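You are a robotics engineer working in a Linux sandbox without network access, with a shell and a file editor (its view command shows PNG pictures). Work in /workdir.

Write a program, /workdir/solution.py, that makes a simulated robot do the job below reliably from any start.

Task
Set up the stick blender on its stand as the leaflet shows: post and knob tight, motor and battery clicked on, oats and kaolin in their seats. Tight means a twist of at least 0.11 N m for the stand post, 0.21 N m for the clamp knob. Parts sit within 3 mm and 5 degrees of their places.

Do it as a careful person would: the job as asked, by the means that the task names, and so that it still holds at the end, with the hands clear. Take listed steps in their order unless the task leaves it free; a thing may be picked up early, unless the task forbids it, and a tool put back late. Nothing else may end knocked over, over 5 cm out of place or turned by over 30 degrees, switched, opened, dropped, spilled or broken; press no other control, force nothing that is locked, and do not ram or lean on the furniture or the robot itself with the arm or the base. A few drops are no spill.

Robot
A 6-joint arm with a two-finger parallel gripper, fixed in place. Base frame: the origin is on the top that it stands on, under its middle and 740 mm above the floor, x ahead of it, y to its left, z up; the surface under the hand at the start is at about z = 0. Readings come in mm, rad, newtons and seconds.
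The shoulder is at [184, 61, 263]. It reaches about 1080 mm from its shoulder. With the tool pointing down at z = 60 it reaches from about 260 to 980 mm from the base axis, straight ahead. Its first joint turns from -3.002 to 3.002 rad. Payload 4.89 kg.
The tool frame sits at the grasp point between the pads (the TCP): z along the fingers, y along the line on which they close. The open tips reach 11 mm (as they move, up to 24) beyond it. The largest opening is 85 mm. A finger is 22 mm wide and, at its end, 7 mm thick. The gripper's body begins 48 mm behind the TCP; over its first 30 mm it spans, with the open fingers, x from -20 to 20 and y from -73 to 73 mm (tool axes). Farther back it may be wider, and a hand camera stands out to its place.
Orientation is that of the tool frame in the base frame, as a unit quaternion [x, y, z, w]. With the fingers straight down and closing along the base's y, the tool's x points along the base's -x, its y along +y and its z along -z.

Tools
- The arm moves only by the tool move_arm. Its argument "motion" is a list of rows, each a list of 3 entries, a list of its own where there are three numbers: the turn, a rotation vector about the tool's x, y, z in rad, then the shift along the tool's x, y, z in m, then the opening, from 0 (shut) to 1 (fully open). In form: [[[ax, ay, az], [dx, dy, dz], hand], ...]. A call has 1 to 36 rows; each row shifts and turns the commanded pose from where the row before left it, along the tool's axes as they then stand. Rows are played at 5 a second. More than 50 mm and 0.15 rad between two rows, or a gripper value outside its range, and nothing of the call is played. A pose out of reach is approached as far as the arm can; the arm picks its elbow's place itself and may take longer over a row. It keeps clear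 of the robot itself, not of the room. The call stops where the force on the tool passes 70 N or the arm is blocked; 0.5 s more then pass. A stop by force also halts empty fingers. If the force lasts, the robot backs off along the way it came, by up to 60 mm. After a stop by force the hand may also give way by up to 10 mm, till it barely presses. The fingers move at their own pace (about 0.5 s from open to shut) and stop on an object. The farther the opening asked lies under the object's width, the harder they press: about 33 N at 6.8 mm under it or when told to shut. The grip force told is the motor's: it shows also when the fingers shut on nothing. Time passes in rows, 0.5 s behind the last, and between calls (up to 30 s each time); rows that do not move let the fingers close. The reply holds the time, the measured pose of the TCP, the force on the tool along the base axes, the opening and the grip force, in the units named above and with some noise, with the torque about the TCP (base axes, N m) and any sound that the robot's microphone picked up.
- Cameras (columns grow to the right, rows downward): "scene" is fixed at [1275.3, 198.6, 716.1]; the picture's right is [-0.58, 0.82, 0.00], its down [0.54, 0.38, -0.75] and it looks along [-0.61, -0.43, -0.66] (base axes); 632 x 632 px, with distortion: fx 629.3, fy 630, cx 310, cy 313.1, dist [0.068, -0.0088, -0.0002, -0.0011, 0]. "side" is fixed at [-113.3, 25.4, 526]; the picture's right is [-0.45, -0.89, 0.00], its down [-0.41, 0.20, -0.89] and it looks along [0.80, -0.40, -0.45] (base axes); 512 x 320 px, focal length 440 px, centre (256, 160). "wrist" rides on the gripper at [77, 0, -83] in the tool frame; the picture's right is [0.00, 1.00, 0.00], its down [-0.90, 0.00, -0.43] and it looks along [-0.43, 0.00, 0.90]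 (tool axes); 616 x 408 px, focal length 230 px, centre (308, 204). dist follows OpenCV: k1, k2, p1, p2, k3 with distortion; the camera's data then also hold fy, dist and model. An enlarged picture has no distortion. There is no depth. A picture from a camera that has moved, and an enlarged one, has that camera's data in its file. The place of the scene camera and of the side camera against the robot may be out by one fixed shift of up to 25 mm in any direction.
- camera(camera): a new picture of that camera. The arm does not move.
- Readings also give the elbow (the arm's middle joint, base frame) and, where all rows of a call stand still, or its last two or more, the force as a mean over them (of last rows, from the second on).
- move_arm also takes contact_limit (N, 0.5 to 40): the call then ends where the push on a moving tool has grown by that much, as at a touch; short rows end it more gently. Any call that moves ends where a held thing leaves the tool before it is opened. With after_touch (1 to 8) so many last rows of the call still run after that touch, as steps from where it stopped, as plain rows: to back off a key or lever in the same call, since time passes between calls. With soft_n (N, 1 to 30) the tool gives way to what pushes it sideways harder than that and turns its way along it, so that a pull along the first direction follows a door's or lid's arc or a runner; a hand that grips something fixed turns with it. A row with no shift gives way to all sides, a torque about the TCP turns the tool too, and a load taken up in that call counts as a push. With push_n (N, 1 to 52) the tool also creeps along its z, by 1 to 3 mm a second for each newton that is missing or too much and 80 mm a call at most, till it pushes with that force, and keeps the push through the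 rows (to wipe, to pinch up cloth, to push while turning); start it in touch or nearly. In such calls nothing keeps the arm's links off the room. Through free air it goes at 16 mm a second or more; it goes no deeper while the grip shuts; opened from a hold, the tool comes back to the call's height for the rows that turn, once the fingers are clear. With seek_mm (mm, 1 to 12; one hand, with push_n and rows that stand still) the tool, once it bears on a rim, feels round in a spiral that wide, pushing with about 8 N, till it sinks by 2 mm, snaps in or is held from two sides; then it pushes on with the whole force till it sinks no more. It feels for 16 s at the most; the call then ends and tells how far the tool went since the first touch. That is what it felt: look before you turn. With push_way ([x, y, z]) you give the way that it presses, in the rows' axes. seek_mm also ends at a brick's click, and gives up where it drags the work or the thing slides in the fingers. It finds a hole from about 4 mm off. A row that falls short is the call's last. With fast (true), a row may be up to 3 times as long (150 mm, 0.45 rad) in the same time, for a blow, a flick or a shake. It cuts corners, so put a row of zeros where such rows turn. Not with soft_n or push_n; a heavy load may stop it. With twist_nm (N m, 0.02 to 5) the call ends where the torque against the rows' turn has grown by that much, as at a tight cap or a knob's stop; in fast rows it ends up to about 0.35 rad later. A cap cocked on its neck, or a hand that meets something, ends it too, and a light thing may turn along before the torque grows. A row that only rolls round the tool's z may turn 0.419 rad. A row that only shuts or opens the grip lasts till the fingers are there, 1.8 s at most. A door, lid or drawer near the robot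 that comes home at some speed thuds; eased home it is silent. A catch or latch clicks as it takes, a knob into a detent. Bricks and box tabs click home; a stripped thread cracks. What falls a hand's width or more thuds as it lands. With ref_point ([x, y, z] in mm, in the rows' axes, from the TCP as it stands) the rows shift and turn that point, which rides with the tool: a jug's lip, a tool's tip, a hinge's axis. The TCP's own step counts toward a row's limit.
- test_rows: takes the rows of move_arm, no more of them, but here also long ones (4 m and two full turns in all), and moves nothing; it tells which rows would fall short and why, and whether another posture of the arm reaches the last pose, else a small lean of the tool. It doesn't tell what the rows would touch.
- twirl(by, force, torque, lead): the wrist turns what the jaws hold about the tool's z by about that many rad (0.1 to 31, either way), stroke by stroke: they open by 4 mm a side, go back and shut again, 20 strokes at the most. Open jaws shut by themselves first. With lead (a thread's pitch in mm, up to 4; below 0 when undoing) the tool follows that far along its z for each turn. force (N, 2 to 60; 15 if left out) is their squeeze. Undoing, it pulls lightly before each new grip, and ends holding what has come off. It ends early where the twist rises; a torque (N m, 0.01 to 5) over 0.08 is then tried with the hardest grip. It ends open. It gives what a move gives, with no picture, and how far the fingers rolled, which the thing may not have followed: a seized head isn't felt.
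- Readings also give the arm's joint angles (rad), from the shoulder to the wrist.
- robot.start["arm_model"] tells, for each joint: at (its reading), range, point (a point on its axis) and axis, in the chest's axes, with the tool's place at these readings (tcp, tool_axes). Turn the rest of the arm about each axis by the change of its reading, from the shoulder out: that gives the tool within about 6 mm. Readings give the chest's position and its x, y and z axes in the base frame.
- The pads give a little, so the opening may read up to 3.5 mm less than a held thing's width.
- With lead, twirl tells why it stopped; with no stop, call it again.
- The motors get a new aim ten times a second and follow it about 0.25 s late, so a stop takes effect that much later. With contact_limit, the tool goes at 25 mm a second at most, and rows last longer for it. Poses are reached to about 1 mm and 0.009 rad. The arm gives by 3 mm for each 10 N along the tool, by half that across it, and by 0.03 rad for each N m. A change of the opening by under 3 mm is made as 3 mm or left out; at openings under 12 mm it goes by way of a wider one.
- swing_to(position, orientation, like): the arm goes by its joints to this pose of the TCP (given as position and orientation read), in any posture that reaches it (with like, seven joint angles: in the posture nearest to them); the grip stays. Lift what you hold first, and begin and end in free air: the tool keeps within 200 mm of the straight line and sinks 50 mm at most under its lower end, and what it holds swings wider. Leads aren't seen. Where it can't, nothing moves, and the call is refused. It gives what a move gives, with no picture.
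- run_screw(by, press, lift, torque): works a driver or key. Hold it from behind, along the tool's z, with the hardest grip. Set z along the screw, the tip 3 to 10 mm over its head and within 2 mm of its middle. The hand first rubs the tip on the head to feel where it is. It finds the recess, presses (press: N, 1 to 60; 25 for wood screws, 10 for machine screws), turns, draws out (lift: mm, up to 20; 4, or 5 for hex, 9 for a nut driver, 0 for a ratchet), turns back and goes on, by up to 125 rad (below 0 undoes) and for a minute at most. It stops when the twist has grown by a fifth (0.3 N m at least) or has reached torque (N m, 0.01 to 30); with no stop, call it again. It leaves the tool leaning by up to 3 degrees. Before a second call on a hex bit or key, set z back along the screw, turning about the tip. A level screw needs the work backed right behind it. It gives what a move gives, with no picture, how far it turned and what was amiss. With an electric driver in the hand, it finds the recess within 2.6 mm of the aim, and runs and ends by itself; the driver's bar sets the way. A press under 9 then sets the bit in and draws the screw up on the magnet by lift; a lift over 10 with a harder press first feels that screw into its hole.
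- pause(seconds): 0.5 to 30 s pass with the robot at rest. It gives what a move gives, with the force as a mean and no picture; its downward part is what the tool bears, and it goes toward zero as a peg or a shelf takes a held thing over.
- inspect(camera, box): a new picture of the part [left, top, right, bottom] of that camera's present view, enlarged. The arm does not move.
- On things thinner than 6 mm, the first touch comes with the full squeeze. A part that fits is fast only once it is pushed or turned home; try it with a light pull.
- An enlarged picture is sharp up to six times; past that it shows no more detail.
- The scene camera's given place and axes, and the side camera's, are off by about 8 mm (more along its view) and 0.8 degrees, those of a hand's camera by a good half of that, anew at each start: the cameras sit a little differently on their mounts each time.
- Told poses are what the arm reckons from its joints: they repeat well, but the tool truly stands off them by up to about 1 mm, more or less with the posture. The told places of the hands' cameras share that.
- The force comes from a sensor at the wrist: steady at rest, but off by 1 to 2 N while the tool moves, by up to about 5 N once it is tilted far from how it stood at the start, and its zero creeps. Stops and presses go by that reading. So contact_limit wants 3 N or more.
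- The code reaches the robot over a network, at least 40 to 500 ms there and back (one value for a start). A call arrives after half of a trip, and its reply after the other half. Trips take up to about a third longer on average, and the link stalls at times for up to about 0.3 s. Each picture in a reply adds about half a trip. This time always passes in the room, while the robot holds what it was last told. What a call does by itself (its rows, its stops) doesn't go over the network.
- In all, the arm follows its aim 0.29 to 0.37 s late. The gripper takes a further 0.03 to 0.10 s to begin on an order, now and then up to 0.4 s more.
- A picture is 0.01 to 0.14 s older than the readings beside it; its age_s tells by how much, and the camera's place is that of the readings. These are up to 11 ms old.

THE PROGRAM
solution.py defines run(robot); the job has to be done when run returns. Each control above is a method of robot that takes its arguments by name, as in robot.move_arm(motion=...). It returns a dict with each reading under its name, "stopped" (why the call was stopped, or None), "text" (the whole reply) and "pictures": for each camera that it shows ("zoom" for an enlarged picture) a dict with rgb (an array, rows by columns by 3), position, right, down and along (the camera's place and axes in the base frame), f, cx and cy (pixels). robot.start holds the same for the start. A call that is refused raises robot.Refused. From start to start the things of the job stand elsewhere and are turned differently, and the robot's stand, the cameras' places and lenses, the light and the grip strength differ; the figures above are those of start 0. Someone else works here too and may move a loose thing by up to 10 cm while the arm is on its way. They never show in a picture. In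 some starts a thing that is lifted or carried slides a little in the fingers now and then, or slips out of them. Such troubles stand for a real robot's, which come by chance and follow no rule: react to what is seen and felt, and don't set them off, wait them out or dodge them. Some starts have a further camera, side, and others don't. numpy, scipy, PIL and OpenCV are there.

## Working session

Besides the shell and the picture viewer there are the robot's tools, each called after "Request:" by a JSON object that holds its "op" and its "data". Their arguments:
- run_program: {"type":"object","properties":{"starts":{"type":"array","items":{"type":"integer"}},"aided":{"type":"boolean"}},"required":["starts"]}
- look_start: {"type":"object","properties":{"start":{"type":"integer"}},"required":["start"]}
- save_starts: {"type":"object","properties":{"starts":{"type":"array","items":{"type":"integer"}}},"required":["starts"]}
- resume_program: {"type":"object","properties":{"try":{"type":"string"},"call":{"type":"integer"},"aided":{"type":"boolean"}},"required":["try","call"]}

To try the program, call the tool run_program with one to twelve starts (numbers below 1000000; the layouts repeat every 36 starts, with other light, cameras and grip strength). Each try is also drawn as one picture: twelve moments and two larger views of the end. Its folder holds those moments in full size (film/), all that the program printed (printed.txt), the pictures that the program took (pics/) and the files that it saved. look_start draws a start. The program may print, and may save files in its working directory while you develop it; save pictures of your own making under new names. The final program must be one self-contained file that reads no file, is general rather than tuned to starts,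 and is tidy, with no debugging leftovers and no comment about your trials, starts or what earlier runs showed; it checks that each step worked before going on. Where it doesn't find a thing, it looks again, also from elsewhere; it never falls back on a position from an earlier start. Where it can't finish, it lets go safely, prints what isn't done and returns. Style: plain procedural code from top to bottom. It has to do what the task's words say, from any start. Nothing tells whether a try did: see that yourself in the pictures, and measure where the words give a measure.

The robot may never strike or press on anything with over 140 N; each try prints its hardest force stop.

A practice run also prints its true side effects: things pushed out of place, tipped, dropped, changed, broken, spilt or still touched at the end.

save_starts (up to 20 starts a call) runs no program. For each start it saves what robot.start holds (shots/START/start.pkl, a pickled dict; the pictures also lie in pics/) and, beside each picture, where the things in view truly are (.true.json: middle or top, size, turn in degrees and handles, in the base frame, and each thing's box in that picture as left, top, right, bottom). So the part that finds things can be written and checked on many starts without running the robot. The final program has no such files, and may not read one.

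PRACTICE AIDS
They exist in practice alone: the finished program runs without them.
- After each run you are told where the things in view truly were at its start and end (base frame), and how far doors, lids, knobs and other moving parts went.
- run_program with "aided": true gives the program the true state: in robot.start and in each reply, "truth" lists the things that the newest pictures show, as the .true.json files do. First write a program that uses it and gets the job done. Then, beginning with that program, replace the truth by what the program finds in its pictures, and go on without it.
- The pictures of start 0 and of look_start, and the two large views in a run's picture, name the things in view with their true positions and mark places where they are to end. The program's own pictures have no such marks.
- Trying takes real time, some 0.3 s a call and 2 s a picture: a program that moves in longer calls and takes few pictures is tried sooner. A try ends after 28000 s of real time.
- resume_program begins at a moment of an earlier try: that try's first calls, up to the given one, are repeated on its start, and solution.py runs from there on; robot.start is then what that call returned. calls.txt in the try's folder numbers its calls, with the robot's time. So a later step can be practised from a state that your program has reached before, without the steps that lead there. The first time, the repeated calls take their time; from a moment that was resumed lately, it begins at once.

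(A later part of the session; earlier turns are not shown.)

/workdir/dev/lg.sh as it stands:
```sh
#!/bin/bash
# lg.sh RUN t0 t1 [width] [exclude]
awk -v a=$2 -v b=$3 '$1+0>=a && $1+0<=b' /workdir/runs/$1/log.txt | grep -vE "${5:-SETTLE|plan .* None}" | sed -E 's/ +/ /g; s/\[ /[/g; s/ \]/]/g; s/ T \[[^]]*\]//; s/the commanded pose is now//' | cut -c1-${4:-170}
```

```bash
cd /workdir && wc -l src/*.py && dev/lg.sh 032_start184 560 720 200
```

```text
   219 src/a_head.py
   167 src/b_room.py
   193 src/c_move.py
   253 src/d_edges.py
   144 src/e_see.py
   431 src/f_find.py
   220 src/g_plan.py
   257 src/h_hand.py
   318 src/i_steps.py
  2202 total
 560.8 move<lower [563.9 -243.5 130.2] F [-0.3, 0.5, 1.5] w 4.10 stopped in row 16: the force on the tool changed by as much as was asked; t 
 560.8 HIGH jug 0.27
 562.3 set_opening<let_go [563.9 -243.5 130.2] F [-0.29, 0.49, 1.23] w 28.10 
 564.4 move<let_go [557. -246.1 204.5] F [-0.56, 0.34, 0.44] w 28.10 
 566.0 set_opening<open_wide [556.7 -246.3 204.3] F [-0.36, 0.41, 0.41] w 84.70 
 569.1 travel<go_to_see [627.2 -140.4 256.6] F [-0.35, -0.15, 0.85] w 84.70 
 569.1 fit on_table base share 0.65 at [633. -283.23 0.] moved [0.45 0.04 0.] turn [0. 0. -0.]
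 569.1 fit fit jug share 0.72 at [610.99 -225.25 15.93] moved [-0.01 0. 0.] turn [-0. 0.01 0.]
 569.1 fit measure jug share 0.72 at [610.99 -225.25 15.93] moved [0.53 -0.75 -0.07] turn [-0.1 -0.03 -0.18]
 569.1 SITS jug True [0.73 0.57 -0.07] [0.04 -0.1 -0.18] pose [610.99 -225.25 15.93] truth [611. -219. 76. -93. 0.]
 569.1 SITS jug True [0.73 0.57 -0.07] [0.04 -0.1 -0.18] pose [610.99 -225.25 15.93] truth [611. -219. 76. -93. 0.]
 569.1 ## do_step shaft
 569.1 plan shaft pick [807.12 -128.46 156.] [0. -0. -1.] place [610.46 -224.5 176.] [0. -0. -1.] 1.21
 579.0 set_opening<approach [627.2 -140.5 256.6] F [-0.34, -0.4, 0.62] w 48.80 
 582.9 travel<approach [807.1 -128.6 230.] F [0.13, 0.23, 0.43] w 48.80 
 582.9 fit on_table shaft share 0.71 at [807.43 -128.98 0.] moved [0.31 -0.52 0.] turn [0. 0. 0.]
 584.8 move<approach [807.8 -129.2 230.3] F [-0.2, 0.6, 0.5] w 48.80 
 587.7 move<approach [807.3 -129.2 187.1] F [-0.49, 0.48, 0.87] w 48.80 
 587.7 fit on_table shaft share 0.71 at [807.54 -128.53 0.] moved [0.11 0.44 0.] turn [0. 0. 0.]
 589.8 move<settle [807.3 -129.2 187.1] F [-0.5, 0.49, 0.93] w 48.80 
 591.1 move<settle [807.7 -128. 187.8] F [-0.45, 0.55, 0.78] w 48.80 
 592.5 move<settle [807.4 -129.4 187.6] F [-0.31, 0.81, 0.71] w 48.80 
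 593.8 move<settle [807.8 -127.9 187.6] F [-0.52, 0.74, 0.79] w 48.80 
 596.5 move<grasp [807.6 -127.7 156.4] F [-0.22, 0.57, 0.6] w 48.80 
 597.6 set_opening<grasp [807.5 -127.7 156.4] F [-0.26, 0.6, 0.66] w 42.20 
 599.1 set_opening<grasp [807.5 -127.8 156.4] F [-0.46, 0.05, 0.98] w 33.70 
 601.9 move<lift [807.5 -128.2 195.8] F [-0.01, 0.74, -1.76] w 33.70 
 601.9 fit in_hand shaft share 0.70 at [807.86 -128.08 40.25] moved [-0.2 0.05 0.69] turn [-0. -0. 0.]
 601.9 fit in_hand shaft share 0.74 at [807.49 -127.88 40.09] moved [-0.56 0.25 0.54] turn [0.15 0.14 -0.]
 607.6 travel<<genexpr> [611. -223.4 341.5] F [0.27, 0.02, -2.13] w 33.70 
 607.6 fit in_hand shaft share 0.78 at [610.78 -224.39 186.13] moved [-0.07 0.05 0.09] turn [0. -0. -0.]
 607.6 fit in_hand shaft share 0.79 at [610.88 -224.11 186.04] moved [0.02 0.33 -0.] turn [0.11 -0. -0.]
 607.6 fit on_table base share 0.60 at [632.77 -283.18 0.] moved [0.22 0.1 0.] turn [0. 0. 0.03]
 611.8 move<lower [611. -223.5 341.8] F [-0.1, 0.1, -1.7] w 33.30 
 619.7 move<lower [610.8 -224.1 198.] F [0.0, 0.3, -1.0] w 33.30 
 621.2 move<lower [610.7 -224.2 181.5] F [-0.2, 0.3, -1.4] w 33.30 
 622.5 move<settle [610.7 -224.1 181.9] F [-0.33, 0.13, -1.49] w 33.30 
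 623.8 move<settle [610.7 -224.2 181.9] F [-0.35, 0.14, -1.52] w 33.30 
 625.2 move<settle [610.6 -224.2 181.9] F [-0.33, 0.19, -1.47] w 33.30 
 626.5 move<settle [611. -222.6 181.5] F [-0.2, 0.28, -1.5] w 33.30 
 628.5 move<lower [610.9 -222.8 178.9] F [-0.2, 0.6, -1.5] w 33.30 stopped in row 7: the force on the tool changed by as much as was asked; th 
 628.5 fit in_hand shaft share 0.38 at [611.32 -224.21 22.18] moved [0.75 -0.49 -0.81] turn [0. 0. 0.]
 628.5 fit in_hand shaft share 0.74 at [612.16 -222.33 21.07] moved [1.58 1.39 -1.91] turn [1.53 0.99 -0.01]
 628.5 HIGH shaft 1.22
 631.1 set_opening<let_go [611. -222.9 179.1] F [-0.17, 0.61, 0.15] w 49.20 
 633.2 move<let_go [611.5 -222.1 254.1] F [-0.31, 0.45, 0.44] w 49.20 
 634.8 set_opening<open_wide [611.5 -222.1 254.1] F [-0.16, 0.28, 0.16] w 85.10 
 638.2 travel<go_to_see [639.9 -99.9 260.6] F [-0.67, -0.45, 0.91] w 85.10 
 638.2 fit on_table base share 0.62 at [633.01 -283.41 0.] moved [0.46 -0.13 0.] turn [0. 0. -0.06]
 638.2 fit measure shaft share 0.75 at [612.52 -222.48 20.32] moved [2.05 2.02 0.32] turn [0.09 0.07 0.]
 638.2 SITS shaft False [-2.12 1.95 0.32] [-0.01 0.12 75.] pose [612.52 -222.48 20.32] truth [612. -222. 110. -176. 0.]
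 646.2 travel<go_to_see [645.4 -335.2 269.8] F [0.24, 1.87, -0.04] w 85.10 
 646.2 fit on_table base share 0.65 at [632.95 -283.21 0.] moved [0.4 0.06 0.] turn [0. 0. -0.08]
 646.2 fit measure shaft share 0.76 at [612.45 -222.47 20.56] moved [-0.07 0.01 0.24] turn [-0.07 -0.08 -0.]
 646.2 SITS shaft False [-2.12 1.88 0.56] [0.02 0.01 75.] pose [612.45 -222.47 20.56] truth [612. -222. 110. -176. 0.]
 654.8 travel<go_to_see [715. -178. 274.5] F [-0.39, 0.46, -0.39] w 85.10 
 654.8 fit on_table base share 0.63 at [632.99 -283.19 0.] moved [0.43 0.08 0.] turn [0. 0. -0.08]
 654.8 fit measure shaft share 0.74 at [612.4 -222.32 20.48] moved [-0.05 0.15 -0.08] turn [0.02 0.03 0.]
 654.8 SITS shaft False [-2.27 1.82 0.48] [0.01 0.05 75.] pose [612.4 -222.32 20.48] truth [612. -222. 110. -176. 0.]
 654.8 SITS shaft False [-2.27 1.82 0.48] [0.01 0.05 75.] pose [612.4 -222.32 20.48] truth [612. -222. 110. -176. 0.]
 654.8 PRINT the shaft does not sit in its place; trying again
 654.8 ## recover shaft
 663.5 recover<h [714.9 -178. 274.5] F [-0.66, 0.38, -0.5] w 85.10 
 663.5 plan shaft pick [612.46 -222.45 176.48] [-0. 0. -1.] place [610.46 -224.5 176.] [0. -0. -1.] 0.95
 667.3 set_opening<approach [715. -178. 274.5] F [-0.69, 0.36, -0.58] w 49.20 
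 671.0 travel<approach [612.4 -223.2 251.4] F [-0.2, 0.3, 0.16] w 49.20 
 671.0 fit on_table shaft share 0.75 at [612.39 -222.24 20.48] moved [-0.01 0.08 0.] turn [0. -0. 0.]
 672.7 move<approach [612.4 -223.2 251.4] F [-0.4, 0.7, 0.5] w 49.20 
 675.6 move<approach [611.9 -222.9 208.3] F [-0.34, 0.22, 0.43] w 49.20 
 675.6 fit on_table shaft share 0.77 at [612.28 -222.45 20.48] moved [-0.11 -0.21 0.] turn [0. -0. 0.]
 677.7 move<settle [612. -222.9 208.3] F [-0.36, 0.25, 0.45] w 49.20 
 679.0 move<settle [612. -222.9 208.3] F [-0.36, 0.24, 0.5] w 49.20 
 680.4 move<settle [612.7 -222.3 208.4] F [-0.3, 0.41, 0.49] w 49.20 
 681.7 move<settle [612.7 -222.3 208.4] F [-0.25, 0.42, 0.52] w 49.20 
 684.4 move<grasp [612.1 -223. 176.3] F [-0.07, 0.4, 0.63] w 49.20 
 685.5 set_opening<grasp [612.1 -223. 176.2] F [-0.07, 0.42, 0.67] w 42.20 
 687.0 set_opening<grasp [612.1 -223. 176.5] F [-0.2, 0.58, 1.35] w 33.30 
 689.7 move<lift [612.4 -223.4 216.4] F [-0.28, 0.18, -1.98] w 33.30 
 689.7 fit in_hand shaft share 0.62 at [612.1 -223.17 60.27] moved [-0.16 0.1 -0.21] turn [0. 0. -0.]
 689.7 fit in_hand shaft share 0.76 at [612.59 -222.23 60.24] moved [0.33 1.04 -0.23] turn [0.41 -0.23 -0.]
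 689.7 TRUTH jug [611. -220. 76. -93. 0.] -> [651. -175. 67. -68. 80.]
 695.2 travel<<genexpr> [686.2 -150.1 338.8] F [-0.4, 0.3, 0.5] w 21.80 stopped in row 5: the held thing left the tool;  t 
 695.2 PRINT the shaft has left the fingers; trying again
 695.2 ## recover shaft
 696.7 recover<h [686.3 -150.1 338.8] F [-0.49, 0.18, 0.39] w 21.80 
 698.2 set_opening<let_go [686.3 -150.1 338.8] F [-0.48, 0.2, 0.4] w 49.20 
 700.4 move<let_go [686.2 -149.9 414.] F [-0.55, 0.6, 0.36] w 49.20 
 701.7 set_opening<open_wide [686.2 -149.9 414.] F [-0.4, 0.61, 0.18] w 85.10 
 701.7 ## search_for shaft
 705.0 travel<go_to_see [719.1 73.6 355.5] F [-0.6, -0.36, 0.98] w 85.10 
 709.1 travel<go_to_see [461.1 -80.4 346.2] F [-0.32, -0.74, 2.16] w 85.10 
 714.2 travel<go_to_see [675. -406.6 261.9] F [-0.33, -0.58, 1.05] w 85.10 
 714.2 confirm shaft lying sure -0.49 at [650.07 -502.21 17.96] yaw 0 from [703.88 -478.69 17.96] share/col 0.31 0.19
```

```bash
cd /workdir && cat src/a_head.py src/i_steps.py
```

```text
"""Sets up the stick blender on its stand, in the order of the leaflet.

Lengths are in mm, angles in rad, poses are 4 x 4 matrices in the base frame.
A part's own frame has its origin in the middle of its foot and z along its axis.
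"""
import functools
import itertools

import cv2
import numpy as np
from scipy.optimize import least_squares
from scipy.spatial import KDTree
from scipy.spatial.transform import Rotation

# ---------------------------------------------------------------- the robot

SHOULDER = np.array([60.0, 0.0, 263.0])
UPPER_ARM, FOREARM, WRIST_SIDE, WRIST_OUT, TOOL_LENGTH = 425.0, 392.2, 134.0, 99.8, 242.1
WRIST_RADIUS, FOREARM_RADIUS = 43.0, 61.0
JOINT_LOW = np.array([-2.06, -1.2, 0.07, -0.6, 0.4, -2.95])
JOINT_HIGH = np.array([1.9, 1.9, 2.74, 4.4, 2.74, 2.95])
CAMERA_AT = np.array([76.9, 0.0, -82.3])
CAMERA_AXES = np.array([[0.0, -0.90259, -0.43051], [1.0, 0.0, 0.0], [0.0, -0.43051, 0.90259]])
FULL_OPENING = 85.0

# ---------------------------------------------------------------- the parts

# Outlines of the turned parts from foot to top: radius, height, whether a line shows there.
# Through a jar's glass its filling shows.
JAR = [(23.9, 0.5, 1), (22.3, 1.2, 0), (22.3, 4.1, 1), (22.3, 31.5, 1), (22.3, 43, 0), (24.1, 43, 1), (24, 54.7, 1)]
OUTLINES = {
    "post": [(16, 0, 1), (16, 6, 1), (11, 6, 1), (11, 148.7, 1), (7, 148.7, 1), (7, 160.5, 1),
             (5.5, 162.5, 0), (3.9, 162.5, 0), (3.9, 172, 0), (2, 176, 0)],
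    "shaft": [(28, 0.5, 1), (28, 10, 0), (26.3, 17, 0), (21.5, 28, 0), (11.3, 41, 0), (7, 50, 0), (7, 124, 0),
              (17, 139.5, 0), (17, 164, 1), (15, 166, 1), (11, 166, 1), (11, 177, 1), (8, 180, 1)],
    "lid": [(49, 0, 0), (49, 6.5, 0), (58, 6.5, 0), (58, 9.5, 1), (24, 11.5, 1), (24, 34, 1), (18.4, 34, 1)],
    "knob": [(11, 0, 0), (11, 5.5, 0), (16.8, 5.5, 1), (16.6, 18.5, 1), (9, 20.5, 0), (2, 21, 0)],
    "motor": [(23, 0, 1), (23, 15.2, 1), (23, 70.2, 1), (22.8, 104.3, 1), (12, 104.3, 1), (12, 112.6, 1), (9.7, 116, 1)],
    "battery": [(23, 0, 1), (23, 11.7, 1), (23, 29.6, 1), (23, 33.7, 1), (23, 39.5, 1), (20, 44, 1)],
    "jug": [(41.7, 0, 1), (53.7, 120.4, 1)], "oats": JAR, "kaolin": JAR,
}
# Half of the jug's rim from the spout's tip to where it turns into a circle; the handle is at +x.
SPOUT = [(-100.8, 0), (-98.7, 3.7), (-94.1, 5.7), (-85, 7.7), (-75.1, 11.2), (-65.3, 17.3), (-54.9, 25.9), (-44.8, 34.8),
         (-34.8, 42.2), (-25, 47.8), (-13.8, 51.8)]
HANDLE = [(56, 0, 113.6), (75, 0, 113.6), (82.3, 0, 109), (84.3, 0, 100), (86.1, 0, 84), (80.7, 0, 43)]
JUG_RIM, JUG_WALL, JUG_FOOT, JUG_HEIGHT = 53.7, 51.0, 41.7, 120.4
# How far from straight down the handle of a lying jug may point, between resting on it and on the spout.
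JUG_ROLLS = np.radians((56, 90, 122, -56, -90, -122))
HOLDER_SPAN, HOLDER_HEIGHT = 85.0, 14.0
PLATE_HALF, PLATE_TOP, RING_TOP = (117.5, 85.0), 16.0, 24.0
JUG_SEAT, STUD, OATS_SEAT, KAOLIN_SEAT = (-57.6, -25.0), (-57.6, 60.0), (80.6, -36.0), (80.6, 46.1)

# Upright cylinders that enclose each part: x, y, radius, bottom, top.
HULLS = {
    "post": [(0, 0, 16, 0, 6), (0, 0, 11, 0, 149), (0, 0, 7, 149, 163), (0, 0, 4, 163, 176)],
    "jug": [(0, 0, 48, 0, 60), (0, 0, 54, 60, 120), (-52, 0, 22, 70, 120), (-84, 0, 17, 100, 120),
            (66, 0, 12, 98, 116), (85, 0, 8, 40, 112)],
    "shaft": [(0, 0, 28, 0, 28), (0, 0, 20, 28, 46), (0, 0, 7, 46, 125), (0, 0, 17, 125, 164), (0, 0, 11, 164, 180)],
    "lid": [(0, 0, 58, 0, 11), (0, 0, 24, 11, 34)],
    "holder": [(0, 0, 26, 0, 14), (0, 35, 9, 0, 14), (0, 48, 9, 0, 14), (0, 61, 9, 0, 14), (0, 85, 15.5, 0, 14)],
    "knob": [(0, 0, 17, 0, 21)],
    "motor": [(0, 0, 23, 0, 104), (0, 0, 11.5, 104, 116)],
    "battery": [(0, 0, 23, 0, 44)],
    "oats": [(0, 0, 24, 0, 55)],
    "kaolin": [(0, 0, 24, 0, 55)],
}
HEIGHTS = {"base": 200.0, "leaflet": 400.0, **{name: max(piece[4] for piece in hull) for name, hull in HULLS.items()}, "holder": 120.0}

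# Where the parts are held: width, the height of the pads' aim with how far the TCP stays behind it, height of the middle.
WIDTHS = {"post": 22, "jug": 4, "shaft": 34, "lid": 48, "holder": 18, "knob": 33.5, "motor": 46, "battery": 46,
          "oats": 48, "kaolin": 48}
GRIP_HEIGHTS = {"post": (136, 0), "shaft": (153, 3), "lid": (24, 12), "knob": (12, 14), "motor": (82, 0), "battery": (28, 3),
                "oats": (36, 3), "kaolin": (36, 3)}
MIDDLES = {"post": 84, "jug": 60, "shaft": 150, "lid": 24, "knob": 12, "motor": 48, "battery": 24, "oats": 30, "kaolin": 30}
SMALL = ("knob", "battery", "oats", "kaolin")
# The gaps asked for round the hand and the arm beyond the least, as the room gets tighter.
SPARES = (2.0, -2.0, -6.0, -10.0)
# How far from its middle a long part may be held to be set down elsewhere.
ASIDE = {"post": (-40, 0, 40), "motor": (-18, 0, 8)}

# The leaflet's steps: where on the base each part ends and how high, from how far above it is brought in,
# and how far above its seat it is still free.
STEPS = {
    "post": (STUD, 16.0, 35, 18), "jug": (JUG_SEAT, 16.0, 25, 12), "shaft": (JUG_SEAT, 20.0, 135, 6),
    "lid": (JUG_SEAT, 130.0, 85, 74), "holder": (JUG_SEAT, 164.2, 48, 40), "knob": (STUD, 178.5, 28, 16),
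    "motor": (JUG_SEAT, 186.0, 30, 16), "battery": (JUG_SEAT, 290.5, 27, 15),
    "oats": (OATS_SEAT, 16.0, 22, 10), "kaolin": (KAOLIN_SEAT, 16.0, 22, 10),
}
# Screwed parts: the twist aimed at and the least that will do (N m), how it grows for each rad, the thread's length.
# The post gets more than the knob, which would else turn it on and take the holder along.
THREADS = {"post": (0.33, 0.17, 0.2, 3.5), "knob": (0.265, 0.245, 0.6, 7.0)}
PITCH = 1.25
# Parts that click on, and how high over their seats they rest before that.
CLICKED = {"motor": 9.0, "battery": 6.0}
UNDER = {"lid": "shaft", "holder": "shaft", "motor": "shaft", "battery": "motor"}
# The motor's buttons lie along its x, at these heights.
BUTTON_RADIUS, BUTTON_HEIGHTS = 24.0, (78.0, 93.0)
BACK_OFF, NEAR, LIFT, TALLEST = 75.0, 32.0, 40.0, 182.0
UP = np.array([0.0, 0.0, 1.0])

# Colours as brightness, redness and yellowness against the table's wood: their middles and spreads.
COLOURS = {
    "wood": ((-0.1, 0, 0), (0.7, 0.055, 0.085)), "blue": ((-0.15, -0.58, -0.48), (0.6, 0.2, 0.1)),
    "teal": ((-0.3, -0.35, -0.3), (0.6, 0.12, 0.07)), "green": ((-0.9, -0.62, -0.27), (1.2, 0.35, 0.11)),
    "red": ((-0.6, 0.75, -0.18), (0.9, 0.4, 0.2)), "gold": ((-0.45, 0.08, 0.5), (0.6, 0.12, 0.28)),
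    "white": ((0.3, -0.12, -0.23), (0.36, 0.06, 0.07)), "black": ((-1.4, -0.12, -0.24), (0.9, 0.12, 0.17)),
    "grey": ((0, -0.1, -0.2), (0.6, 0.08, 0.1)), "misty": ((-0.05, -0.06, -0.19), (0.3, 0.045, 0.065)),
}
# The colours of a standing part, in rings: middle, radius, height, colour and weight (below 0 where it must not show).
TOP_COLOURS = {
    "base": [((10, 0), 0, 16, "teal", 0.05), ((10, 60), 12, 16, "teal", 0.1), ((20, -65), 12, 16, "teal", 0.1),
             ((-100, 60), 12, 16, "teal", 0.1), (JUG_SEAT, 28, 16, "teal", 0.2), (JUG_SEAT, 47, 24, "black", 0.25),
             (OATS_SEAT, 27, 24, "gold", 0.1), (OATS_SEAT, 27, 24, "teal", -0.1), (KAOLIN_SEAT, 27, 24, "white", 0.2),
             ((0, 100), 8, 16, "teal", -0.1), ((0, -100), 8, 16, "teal", -0.1)],
    "lid": [((0, 0), 48, 8, "blue", 1), ((0, 0), 68, 8, "blue", -1)],
    "knob": [((0, 0), 11, 16, "red", 1), ((0, 0), 26, 16, "red", -1)],
    "oats": [((0, 0), 17, 56, "gold", 1), ((0, 0), 34, 56, "gold", -1)],
    "kaolin": [((0, 0), 17, 56, "white", 1), ((0, 0), 34, 56, "white", -1)],
    "battery": [((0, 0), 0, 44, "black", 0.3), ((0, 0), 16, 44, "black", 0.7), ((0, 0), 34, 44, "black", -1)],
    "motor": [((0, 0), 18, 104, "black", 0.6), ((0, 0), 0, 112, "gold", 0.2), ((0, 0), 0, 40, "odd", 0.2),
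              ((0, 0), 34, 104, "black", -0.6)],
    "holder": [((0, 0), 22, 8, "black", 0.5), ((0, 46), 3, 8, "black", 0.25), ((0, HOLDER_SPAN), 11, 8, "black", 0.25),
               ((0, 0), 0, 8, "black", -0.3), ((22, 50), 3, 8, "black", -0.25), ((-22, 50), 3, 8, "black", -0.25)],
    "shaft": [((0, 0), 4, 176, "black", 0.6), ((0, 0), 22, 176, "black", -0.6), ((0, 0), 14, 8, "odd", 0.3),
              ((0, 0), 0, 144, "odd", 0.1), ((0, 0), 0, 80, "odd", 0.1), ((0, 0), 45, 0, "odd", -0.2)],
    "post": [((0, 0), 12, 8, "odd", 0.4), ((0, 0), 4, 64, "odd", 0.15), ((0, 0), 4, 120, "odd", 0.15),
             ((0, 0), 4, 152, "odd", 0.3), ((0, 0), 28, 8, "odd", -0.55), ((0, 0), 24, 152, "odd", -0.4)],
    "jug": [((0, 0), 30, 0, "misty", 0.6), ((0, 0), 25, 48, "misty", 0.2), ((0, 0), 25, 96, "misty", 0.2),
            ((0, 0), 58, 0, "wood", 0.3), ((0, 0), 58, 0, "misty", -0.3)],
}
# The colours along a lying part: height and colour.
SIDE_COLOURS = {
    "post": [(height, "odd") for height in (4, 25, 50, 75, 100, 125, 145, 158)],
    "jug": [(height, "misty") for height in (15, 45, 75, 105)],
    "motor": [(7, "green"), (30, "odd"), (55, "odd"), (79, "black"), (96, "black")],
    "shaft": [(8, "odd"), (25, "odd"), (70, "odd"), (105, "odd"), (150, "odd"), (173, "black")],
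    "battery": [(6, "green"), (20, "black"), (38, "black")],
    "knob": [(8, "red"), (16, "red")],
    "oats": [(10, "odd"), (30, "odd"), (49, "gold")],
    "kaolin": [(10, "odd"), (30, "odd"), (49, "white")],
}

# What the program knows while it runs.
state = {}


# ---------------------------------------------------------------- poses

def unit(v):
    return v / np.maximum(np.linalg.norm(v, axis=-1, keepdims=True), 1e-12)


def pose(shift=(0, 0, 0), turn=(0, 0, 0)):
    """The pose with this origin and rotation vector; either may be a list of them."""
    shift, turn = np.broadcast_arrays(np.asarray(shift, float), np.asarray(turn, float))
    T = np.zeros(shift.shape[:-1] + (4, 4))
    T[..., :3, :3] = Rotation.from_rotvec(turn.reshape(-1, 3).copy()).as_matrix().reshape(shift.shape + (3,))
    T[..., :3, 3] = shift
    T[..., 3, 3] = 1
    return T


def spin(angle):
    return pose(turn=np.asarray(angle, float)[..., None] * UP)


def raised(T, height):
    return pose(np.asarray(height, float)[..., None] * UP) @ T


def inverse(T):
    return np.linalg.inv(T)


def carry(T, points):
    """Points of the frame T in its parent frame."""
    return np.asarray(points, float) @ np.swapaxes(T[..., :3, :3], -1, -2) + T[..., None, :3, 3]


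def turn_of(T):
    return Rotation.from_matrix(T[..., :3, :3]).as_rotvec()


def heading(T):
    return np.arctan2(T[1, 0], T[0, 0])


def lean(T):
    return np.arccos(np.clip(T[2, 2], -1, 1))


def upright(T):
    return lean(T) < 0.3


def lying(name):
    """The pose of a turned part that has rolled onto its side, with its middle over the origin."""
    outline = np.array(OUTLINES[name], float)
    tilts = np.radians(np.arange(50, 130, 0.1))
    depth = (outline[:, :1] * np.sin(tilts) - (outline[:, 1:2] - MIDDLES[name]) * np.cos(tilts)).max(0)
    dips = np.flatnonzero((depth[1:-1] <= depth[:-2]) & (depth[1:-1] <= depth[2:])) + 1
    best = dips[np.abs(tilts[dips] - np.pi / 2).argmin()]
    return pose((0, 0, depth[best]), (0, tilts[best], 0)) @ pose((0, 0, -MIDDLES[name]))


def wrap(angle):
    return (angle + np.pi) % (2 * np.pi) - np.pi


def grid(*axes):
    return np.array(list(itertools.product(*axes)), float)


DOWN = pose(turn=(0, np.pi, 0))
# A leaflet's frame has its origin in the middle of its lower edge and y toward its back; the board leans back.
LEAFLET_HALF, LEAFLET_SLOPE = np.array([211.0, 152.5]), 1.058
LEAFLET_BOARD = pose(turn=(LEAFLET_SLOPE, 0, 0)) @ pose((0, LEAFLET_HALF[1], 0))


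# ---------------------------------------------------------------- keeping track of the stand

def seat_of(name):
    """The part's pose on the base, as the leaflet has it."""
    spot, height = STEPS[name][:2]
    return state["poses"]["base"] @ pose((*spot, height)) @ spin(-np.pi / 2 * (name == "motor"))


def places_for(name):
    """The poses in which the part may be put on, in line with what it goes onto."""
    seat, poses = seat_of(name), state["poses"]
    if name in UNDER:
        under = poses[UNDER[name]]
        off = 0.7 * (under[:3, 3] + under[:3, 2] * (seat[2, 3] - under[2, 3]) - seat[:3, 3]) * (1, 1, 0)
        if name == "holder":
            post = seat @ pose((0, HOLDER_SPAN, 0))
            return (post @ spin(np.clip(off @ seat[:3, 0] / HOLDER_SPAN, -0.04, 0.04)) @ inverse(post) @ seat)[None]
        seat = pose(off) @ seat
    return seat @ spin(np.radians(np.arange(0, 1 if name in ("jug", "motor") else 360, 15)))


def shifted(name, T):
    """How far a point of the thing is, at the most, from where it was."""
    return np.linalg.norm(corners_of(name, T) - corners_of(name, state["poses"][name]), axis=1).max()


def stand_stays(name):
    """Whether a picture shows the base, or else what the held part goes onto, where it was."""
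    for other in ["base"] + [UNDER[name] for _ in range(name in UNDER)]:
        T = state["poses"][other]
        T, share = on_table(other, T, [look(corners_of(other, T))], 6)
        if share > 0.35:
            return shifted(other, T) < 3
    return False


def follow_base(views):
    """Measures the base in these pictures, or else in new ones, and follows it if it has moved."""
    base = state["poses"]["base"]
    T, share = on_table("base", base, views, 6) if views else (base, 0)
    if share < 0.35:
        views = []
        for _ in range(3):
            go_to_see("base", base, 430, views)
            views.append(look())
        chart = chart_of(views, base[:2, 3] - 330, base[:2, 3] + 330, 4.0)
        guesses = [base] + [T for _, T in candidates(chart, "base", np.eye(4), inside_table(chart["cells"]) > 20, 3)]
        T, share = max((on_table("base", guess, views, 16) for guess in guesses), key=lambda result: result[1])
        T, share = on_table("base", T, [look(corners_of("base", T))] + views, 4)
        if share < 0.28:
            raise Trouble("the base is not to be found")
    if shifted("base", T) > 2.2:
        for name in state["done"]:
            state["poses"][name] = T @ inverse(base) @ state["poses"][name]
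        state["poses"]["base"] = T


def measure(name, views, leaning=0.015):
    """Measures a part on the stand anew; True if the pictures show it."""
    T = state["poses"][name]
    steps, turns = np.linspace(-3, 3, 5), name in ("jug", "holder")
    T, share = fit(name, T, views, T @ pose((0, 0, HEIGHTS[name] / 2 * (name != "holder"))), (2, 2, 2, leaning, leaning, 0.06 * turns),
                   grid(steps, steps, steps, [0], [0], steps / 30 if turns else [0]), blur=1.5)
    if share > 0.25:
        state["poses"][name] = T
    return share > 0.25


def sits(name, slack=2.5):
    """Whether the part, as last measured, is within slack mm of where the leaflet has it."""
    off = inverse(seat_of(name)) @ state["poses"][name]
    middle = np.array([0, 0, HEIGHTS[name] / 2 * (name != "holder")])
    miss = carry(off, [middle])[0] - middle
    turned = abs(heading(off)) if name in ("jug", "holder") else 0
    return np.linalg.norm(miss[:2]) < slack and abs(miss[2] + 0.6) < slack + 0.8 and max(lean(off), turned) < slack / 45


def inspect_step(name, slack):
    """Looks at the part that has just been put on from two sides or more; True if it is seen there."""
    shown = [name] + {"lid": ["shaft"], "holder": ["shaft"], "knob": ["shaft", "holder"]}.get(name, [])
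    views, wide, seen = [], [], False
    for count in range(4):
        if count:
            go_to_see(name, state["poses"][name], 280, views)
        views.append(look(np.vstack([corners_of(part, state["poses"][part]) for part in shown])))
        wide.append(look(corners_of("base", state["poses"]["base"])))
        if count:
            follow_base(wide)
            seen = measure(name, views)
            for part in shown[1:]:
                measure(part, views, leaning=0)
            if seen and sits(name, slack):
                break
    return seen


# ---------------------------------------------------------------- fastening

def press(force, rows=8, **options):
    """Pushes the held part straight down with this force; True if it clicks."""
    down = -state["tool"][2, :3]
    follow(np.array([state["tool"]]), rows, push_n=force, push_way=down.tolist(), **options)
    return "heard:" in state["reply"]["text"] and "thud" not in state["reply"]["text"]


def ease_in(place, allowed):
    """Helps the held part down with a light push; True if it is no higher than allowed then."""
    for options in ({}, {"soft_n": 2}, {"seek_mm": 3}):
        if height_over(place) > allowed:
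            press(8, **options)
    return height_over(place) <= allowed


def twist_felt():
    return np.dot(state["reply"]["torque"], -state["tool"][:3, 2])


def tighten(name):
    """Turns the part on in one firm grip, slowly till it is snug and then by ever smaller steps; True if it is tight then."""
    aim, least, stiffness, _ = THREADS[name]
    zeros = []
    for _ in range(3):
        set_opening(WIDTHS[name] + 8, rest=1)
        zeros.append(twist_felt())
    set_opening(WIDTHS[name] - 12, rest=2)
    if follow(state["aim"] @ spin(0.075 * np.arange(1, 37)), twist_nm=0.06):
        return False
    move(state["aim"], rest=2)
    felt, turned = [0.0, twist_felt() - np.mean(zeros)], 0.0
    while np.mean(felt[-2:]) < aim and turned < 1.35 * aim / stiffness and joints_for(state["aim"])[0][5] < JOINT_HIGH[5] - 0.3:
        step = np.clip(0.45 * (aim - felt[-1]) / stiffness, 0.014 / stiffness, 0.06 / stiffness)
        move(state["aim"] @ spin(step), rest=2)
        felt.append(twist_felt() - np.mean(zeros))
        turned += step
    return np.convolve(felt, (0.5, 0.5)).max() > least


def screw_on(name, place):
    """Twirls the part, which stands on its thread, nearly all the way down and then tightens it."""
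    length = THREADS[name][3]
    high, left = np.clip(height_over(place), 0, length), 2 * np.pi * length / PITCH
    state["held"], state["poses"][name] = None, place
    over = pose(place[:3, 3] + sum(GRIP_HEIGHTS[name]) * UP) @ facing(bearing_of(place[:3, 3]))
    set_opening(WIDTHS[name] + 12, rest=1)
    move(raised(over, high) @ spin(heading(inverse(over) @ state["tool"])), 2.0)
    snug = False
    for _ in range(16):
        set_opening(WIDTHS[name] + 12, rest=1)
        roll = -1.6 if snug else joints_for(state["tool"])[0][5]
        follow(swung(state["tool"], raised(over, high) @ spin(roll - joints_for(over)[0][5])))
        settle(state["aim"])
        if snug and tighten(name):
            state["fastened"].add(name)
            return let_go(name)
        if not snug:
            before = state["tool"][2, 3]
            reply = take_in(state["robot"].twirl(by=min(left, 18), force=12, torque=0.07, lead=PITCH))
            state["aim"], state["opening"] = state["tool"], reply["grip_width"]
            high, left = max(high - (before - state["tool"][2, 3]), 0), left - abs(reply["fingers rolled"])
            if reply["grip_width"] < WIDTHS[name] + 2:
                let_go(name)
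                raise Trouble(f"the {name} has left its thread")
        snug = left < 0.5 or not snug and bool(reply["stopped"])
    let_go(name)
    raise Stuck(f"the {name} does not get tight")


def click_on(name, place):
    """Pushes the held part home, ever harder, till it clicks."""
    for force in (12, 22, 28):
        clicked = press(force, 10)
        if clicked:
            press(force, 4)
            break
    press(2, 6)
    let_go(name)
    if not clicked:
        push_home(name, place)
    state["fastened"].add(name)


def push_home(name, place):
    """Presses on the part's top with the shut fingers."""
    tips = pose(place[:3, 3] + HEIGHTS[name] * UP) @ pose(turn=turn_of(state["tool"])) @ pose((0, 0, -tip_reach(0)))
    set_opening(0, rest=2)
    travel(raised(tips, 25))
    settle(raised(tips, 25))
    move(raised(state["aim"], -30), 1.5, contact_limit=4)
    clicked = press(20, 8) | press(34, 10)
    press(2, 6)
    high = state["tool"][2, 3] - tips[2, 3]
    move(raised(state["tool"], 30), 10.0)
    if not clicked and not -5 < high < 2.5:
        raise Trouble(f"the {name} does not click on")


# ---------------------------------------------------------------- the job

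def bring(name):
    """Takes the part and brings it over its seat; gives its pose there."""
    rise, looked = STEPS[name][2], False
    for _ in range(5):
        if not state["held"]:
            take(name)
        places = places_for(name)
        cost = cost_at(places @ inverse(state["held"][1]), name, rise, room(), spare_at_seat(name) - 3)
        for place in places[np.argsort(cost)[:min(np.isfinite(cost).sum(), 6)]]:
            if hover(place, rise):
                check_hold()
                if looked or stand_stays(name):
                    return place
                follow_base([])
                looked = True
                break
        else:
            set_down()
    raise Trouble(f"there is no way to put the {name} on")


def put_on(name, slack):
    """One try at a step of the leaflet."""
    rise, free = STEPS[name][2:]
    resting = THREADS[name][3] if name in THREADS else CLICKED.get(name, 0.0)
    if not state["held"]:
        take(name)
    if caught(name, held_pose()):
        place = min(places_for(name), key=lambda T: abs(heading(inverse(T) @ held_pose())))
        move(raised(place, height_over(place)) @ inverse(state["held"][1]), 2.0)
    else:
        place = bring(name)
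        lower(place, rise, free, resting)
    if not ease_in(place, resting + 2.0):
        move(raised(place, rise) @ inverse(state["held"][1]), 5.0)
        if stand_stays(name):
            set_down()
        else:
            follow_base([])
        raise Trouble(f"the {name} does not go down to its seat")
    if name in THREADS:
        screw_on(name, place)
    elif name in CLICKED:
        click_on(name, place)
    else:
        let_go(name)
    state["poses"][name] = place
    if not inspect_step(name, slack):
        search_for(name)
    if not sits(name, 6.0 if name in state["fastened"] else slack):
        raise Trouble(f"the {name} does not sit in its place")


def recover(name):
    """After a mishap, finds out where the parts are; True if the named one sits in its place after all."""
    take_in(state["robot"].pause(seconds=1.0))
    state["aim"] = state["tool"]
    lost = [part for part in STEPS if part not in state["poses"]] + [name] * (name in state["fastened"])
    if state["held"]:
        part = state["held"][0]
        if in_hand():
            lost.remove(part)
            if part != name:
                set_down()
        elif holding():
            put_down_anyhow()
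        else:
            let_go(part)
    for part in dict.fromkeys(lost):
        search_for(part)
    if name in state["fastened"] and sits(name, 6.0):
        return True
    state["fastened"].discard(name)
    return name in lost and name not in THREADS and name not in CLICKED and sits(name, 2.2)


def do_step(name):
    for count, slack in enumerate((2.2, 2.5, 2.8, 3.0, 3.0, 3.0, 3.0)):
        try:
            if count and recover(name):
                return
            for part in shut_in_by(name) if count < 3 and not state["held"] else ():
                take(part, due=False)
            return put_on(name, slack)
        except Trouble as trouble:
            print(f"{trouble}; trying again")
    raise Trouble(f"the {name} could not be put on")


def clear_off():
    """Puts down what the hand holds and takes it up and away."""
    for way_down in (set_down, put_down_anyhow, lambda: let_go(state["held"][0])):
        try:
            if state["held"]:
                way_down()
            travel(aloft(state["tool"], 480, 480), insist=False)
            return
        except (Trouble, state["robot"].Refused) as trouble:
            print(trouble)


def run(robot):
    state.clear()
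    state.update(robot=robot, poses={}, done=[], fastened=set(), fixtures=[], leaflets=[], clutter=[], held=None, unknown=True,
                 seat=np.zeros(6), told_shift=np.zeros(6), opening=FULL_OPENING)
    take_in(robot.start)
    state["aim"] = state["tool"]
    try:
        survey()
        for name in STEPS:
            do_step(name)
            state["done"].append(name)
    except (Trouble, Stuck, robot.Refused) as trouble:
        print(f"Stopped: {trouble}")
    clear_off()
    missing = [name for name in STEPS if name not in state["done"]]
    astray = [name for name in state["done"] if not sits(name, 3.0)]
    if astray:
        print("Not quite in place: " + ", ".join(astray))
    print("Not done: " + ", ".join(missing) if missing else "The blender is set up.")
```

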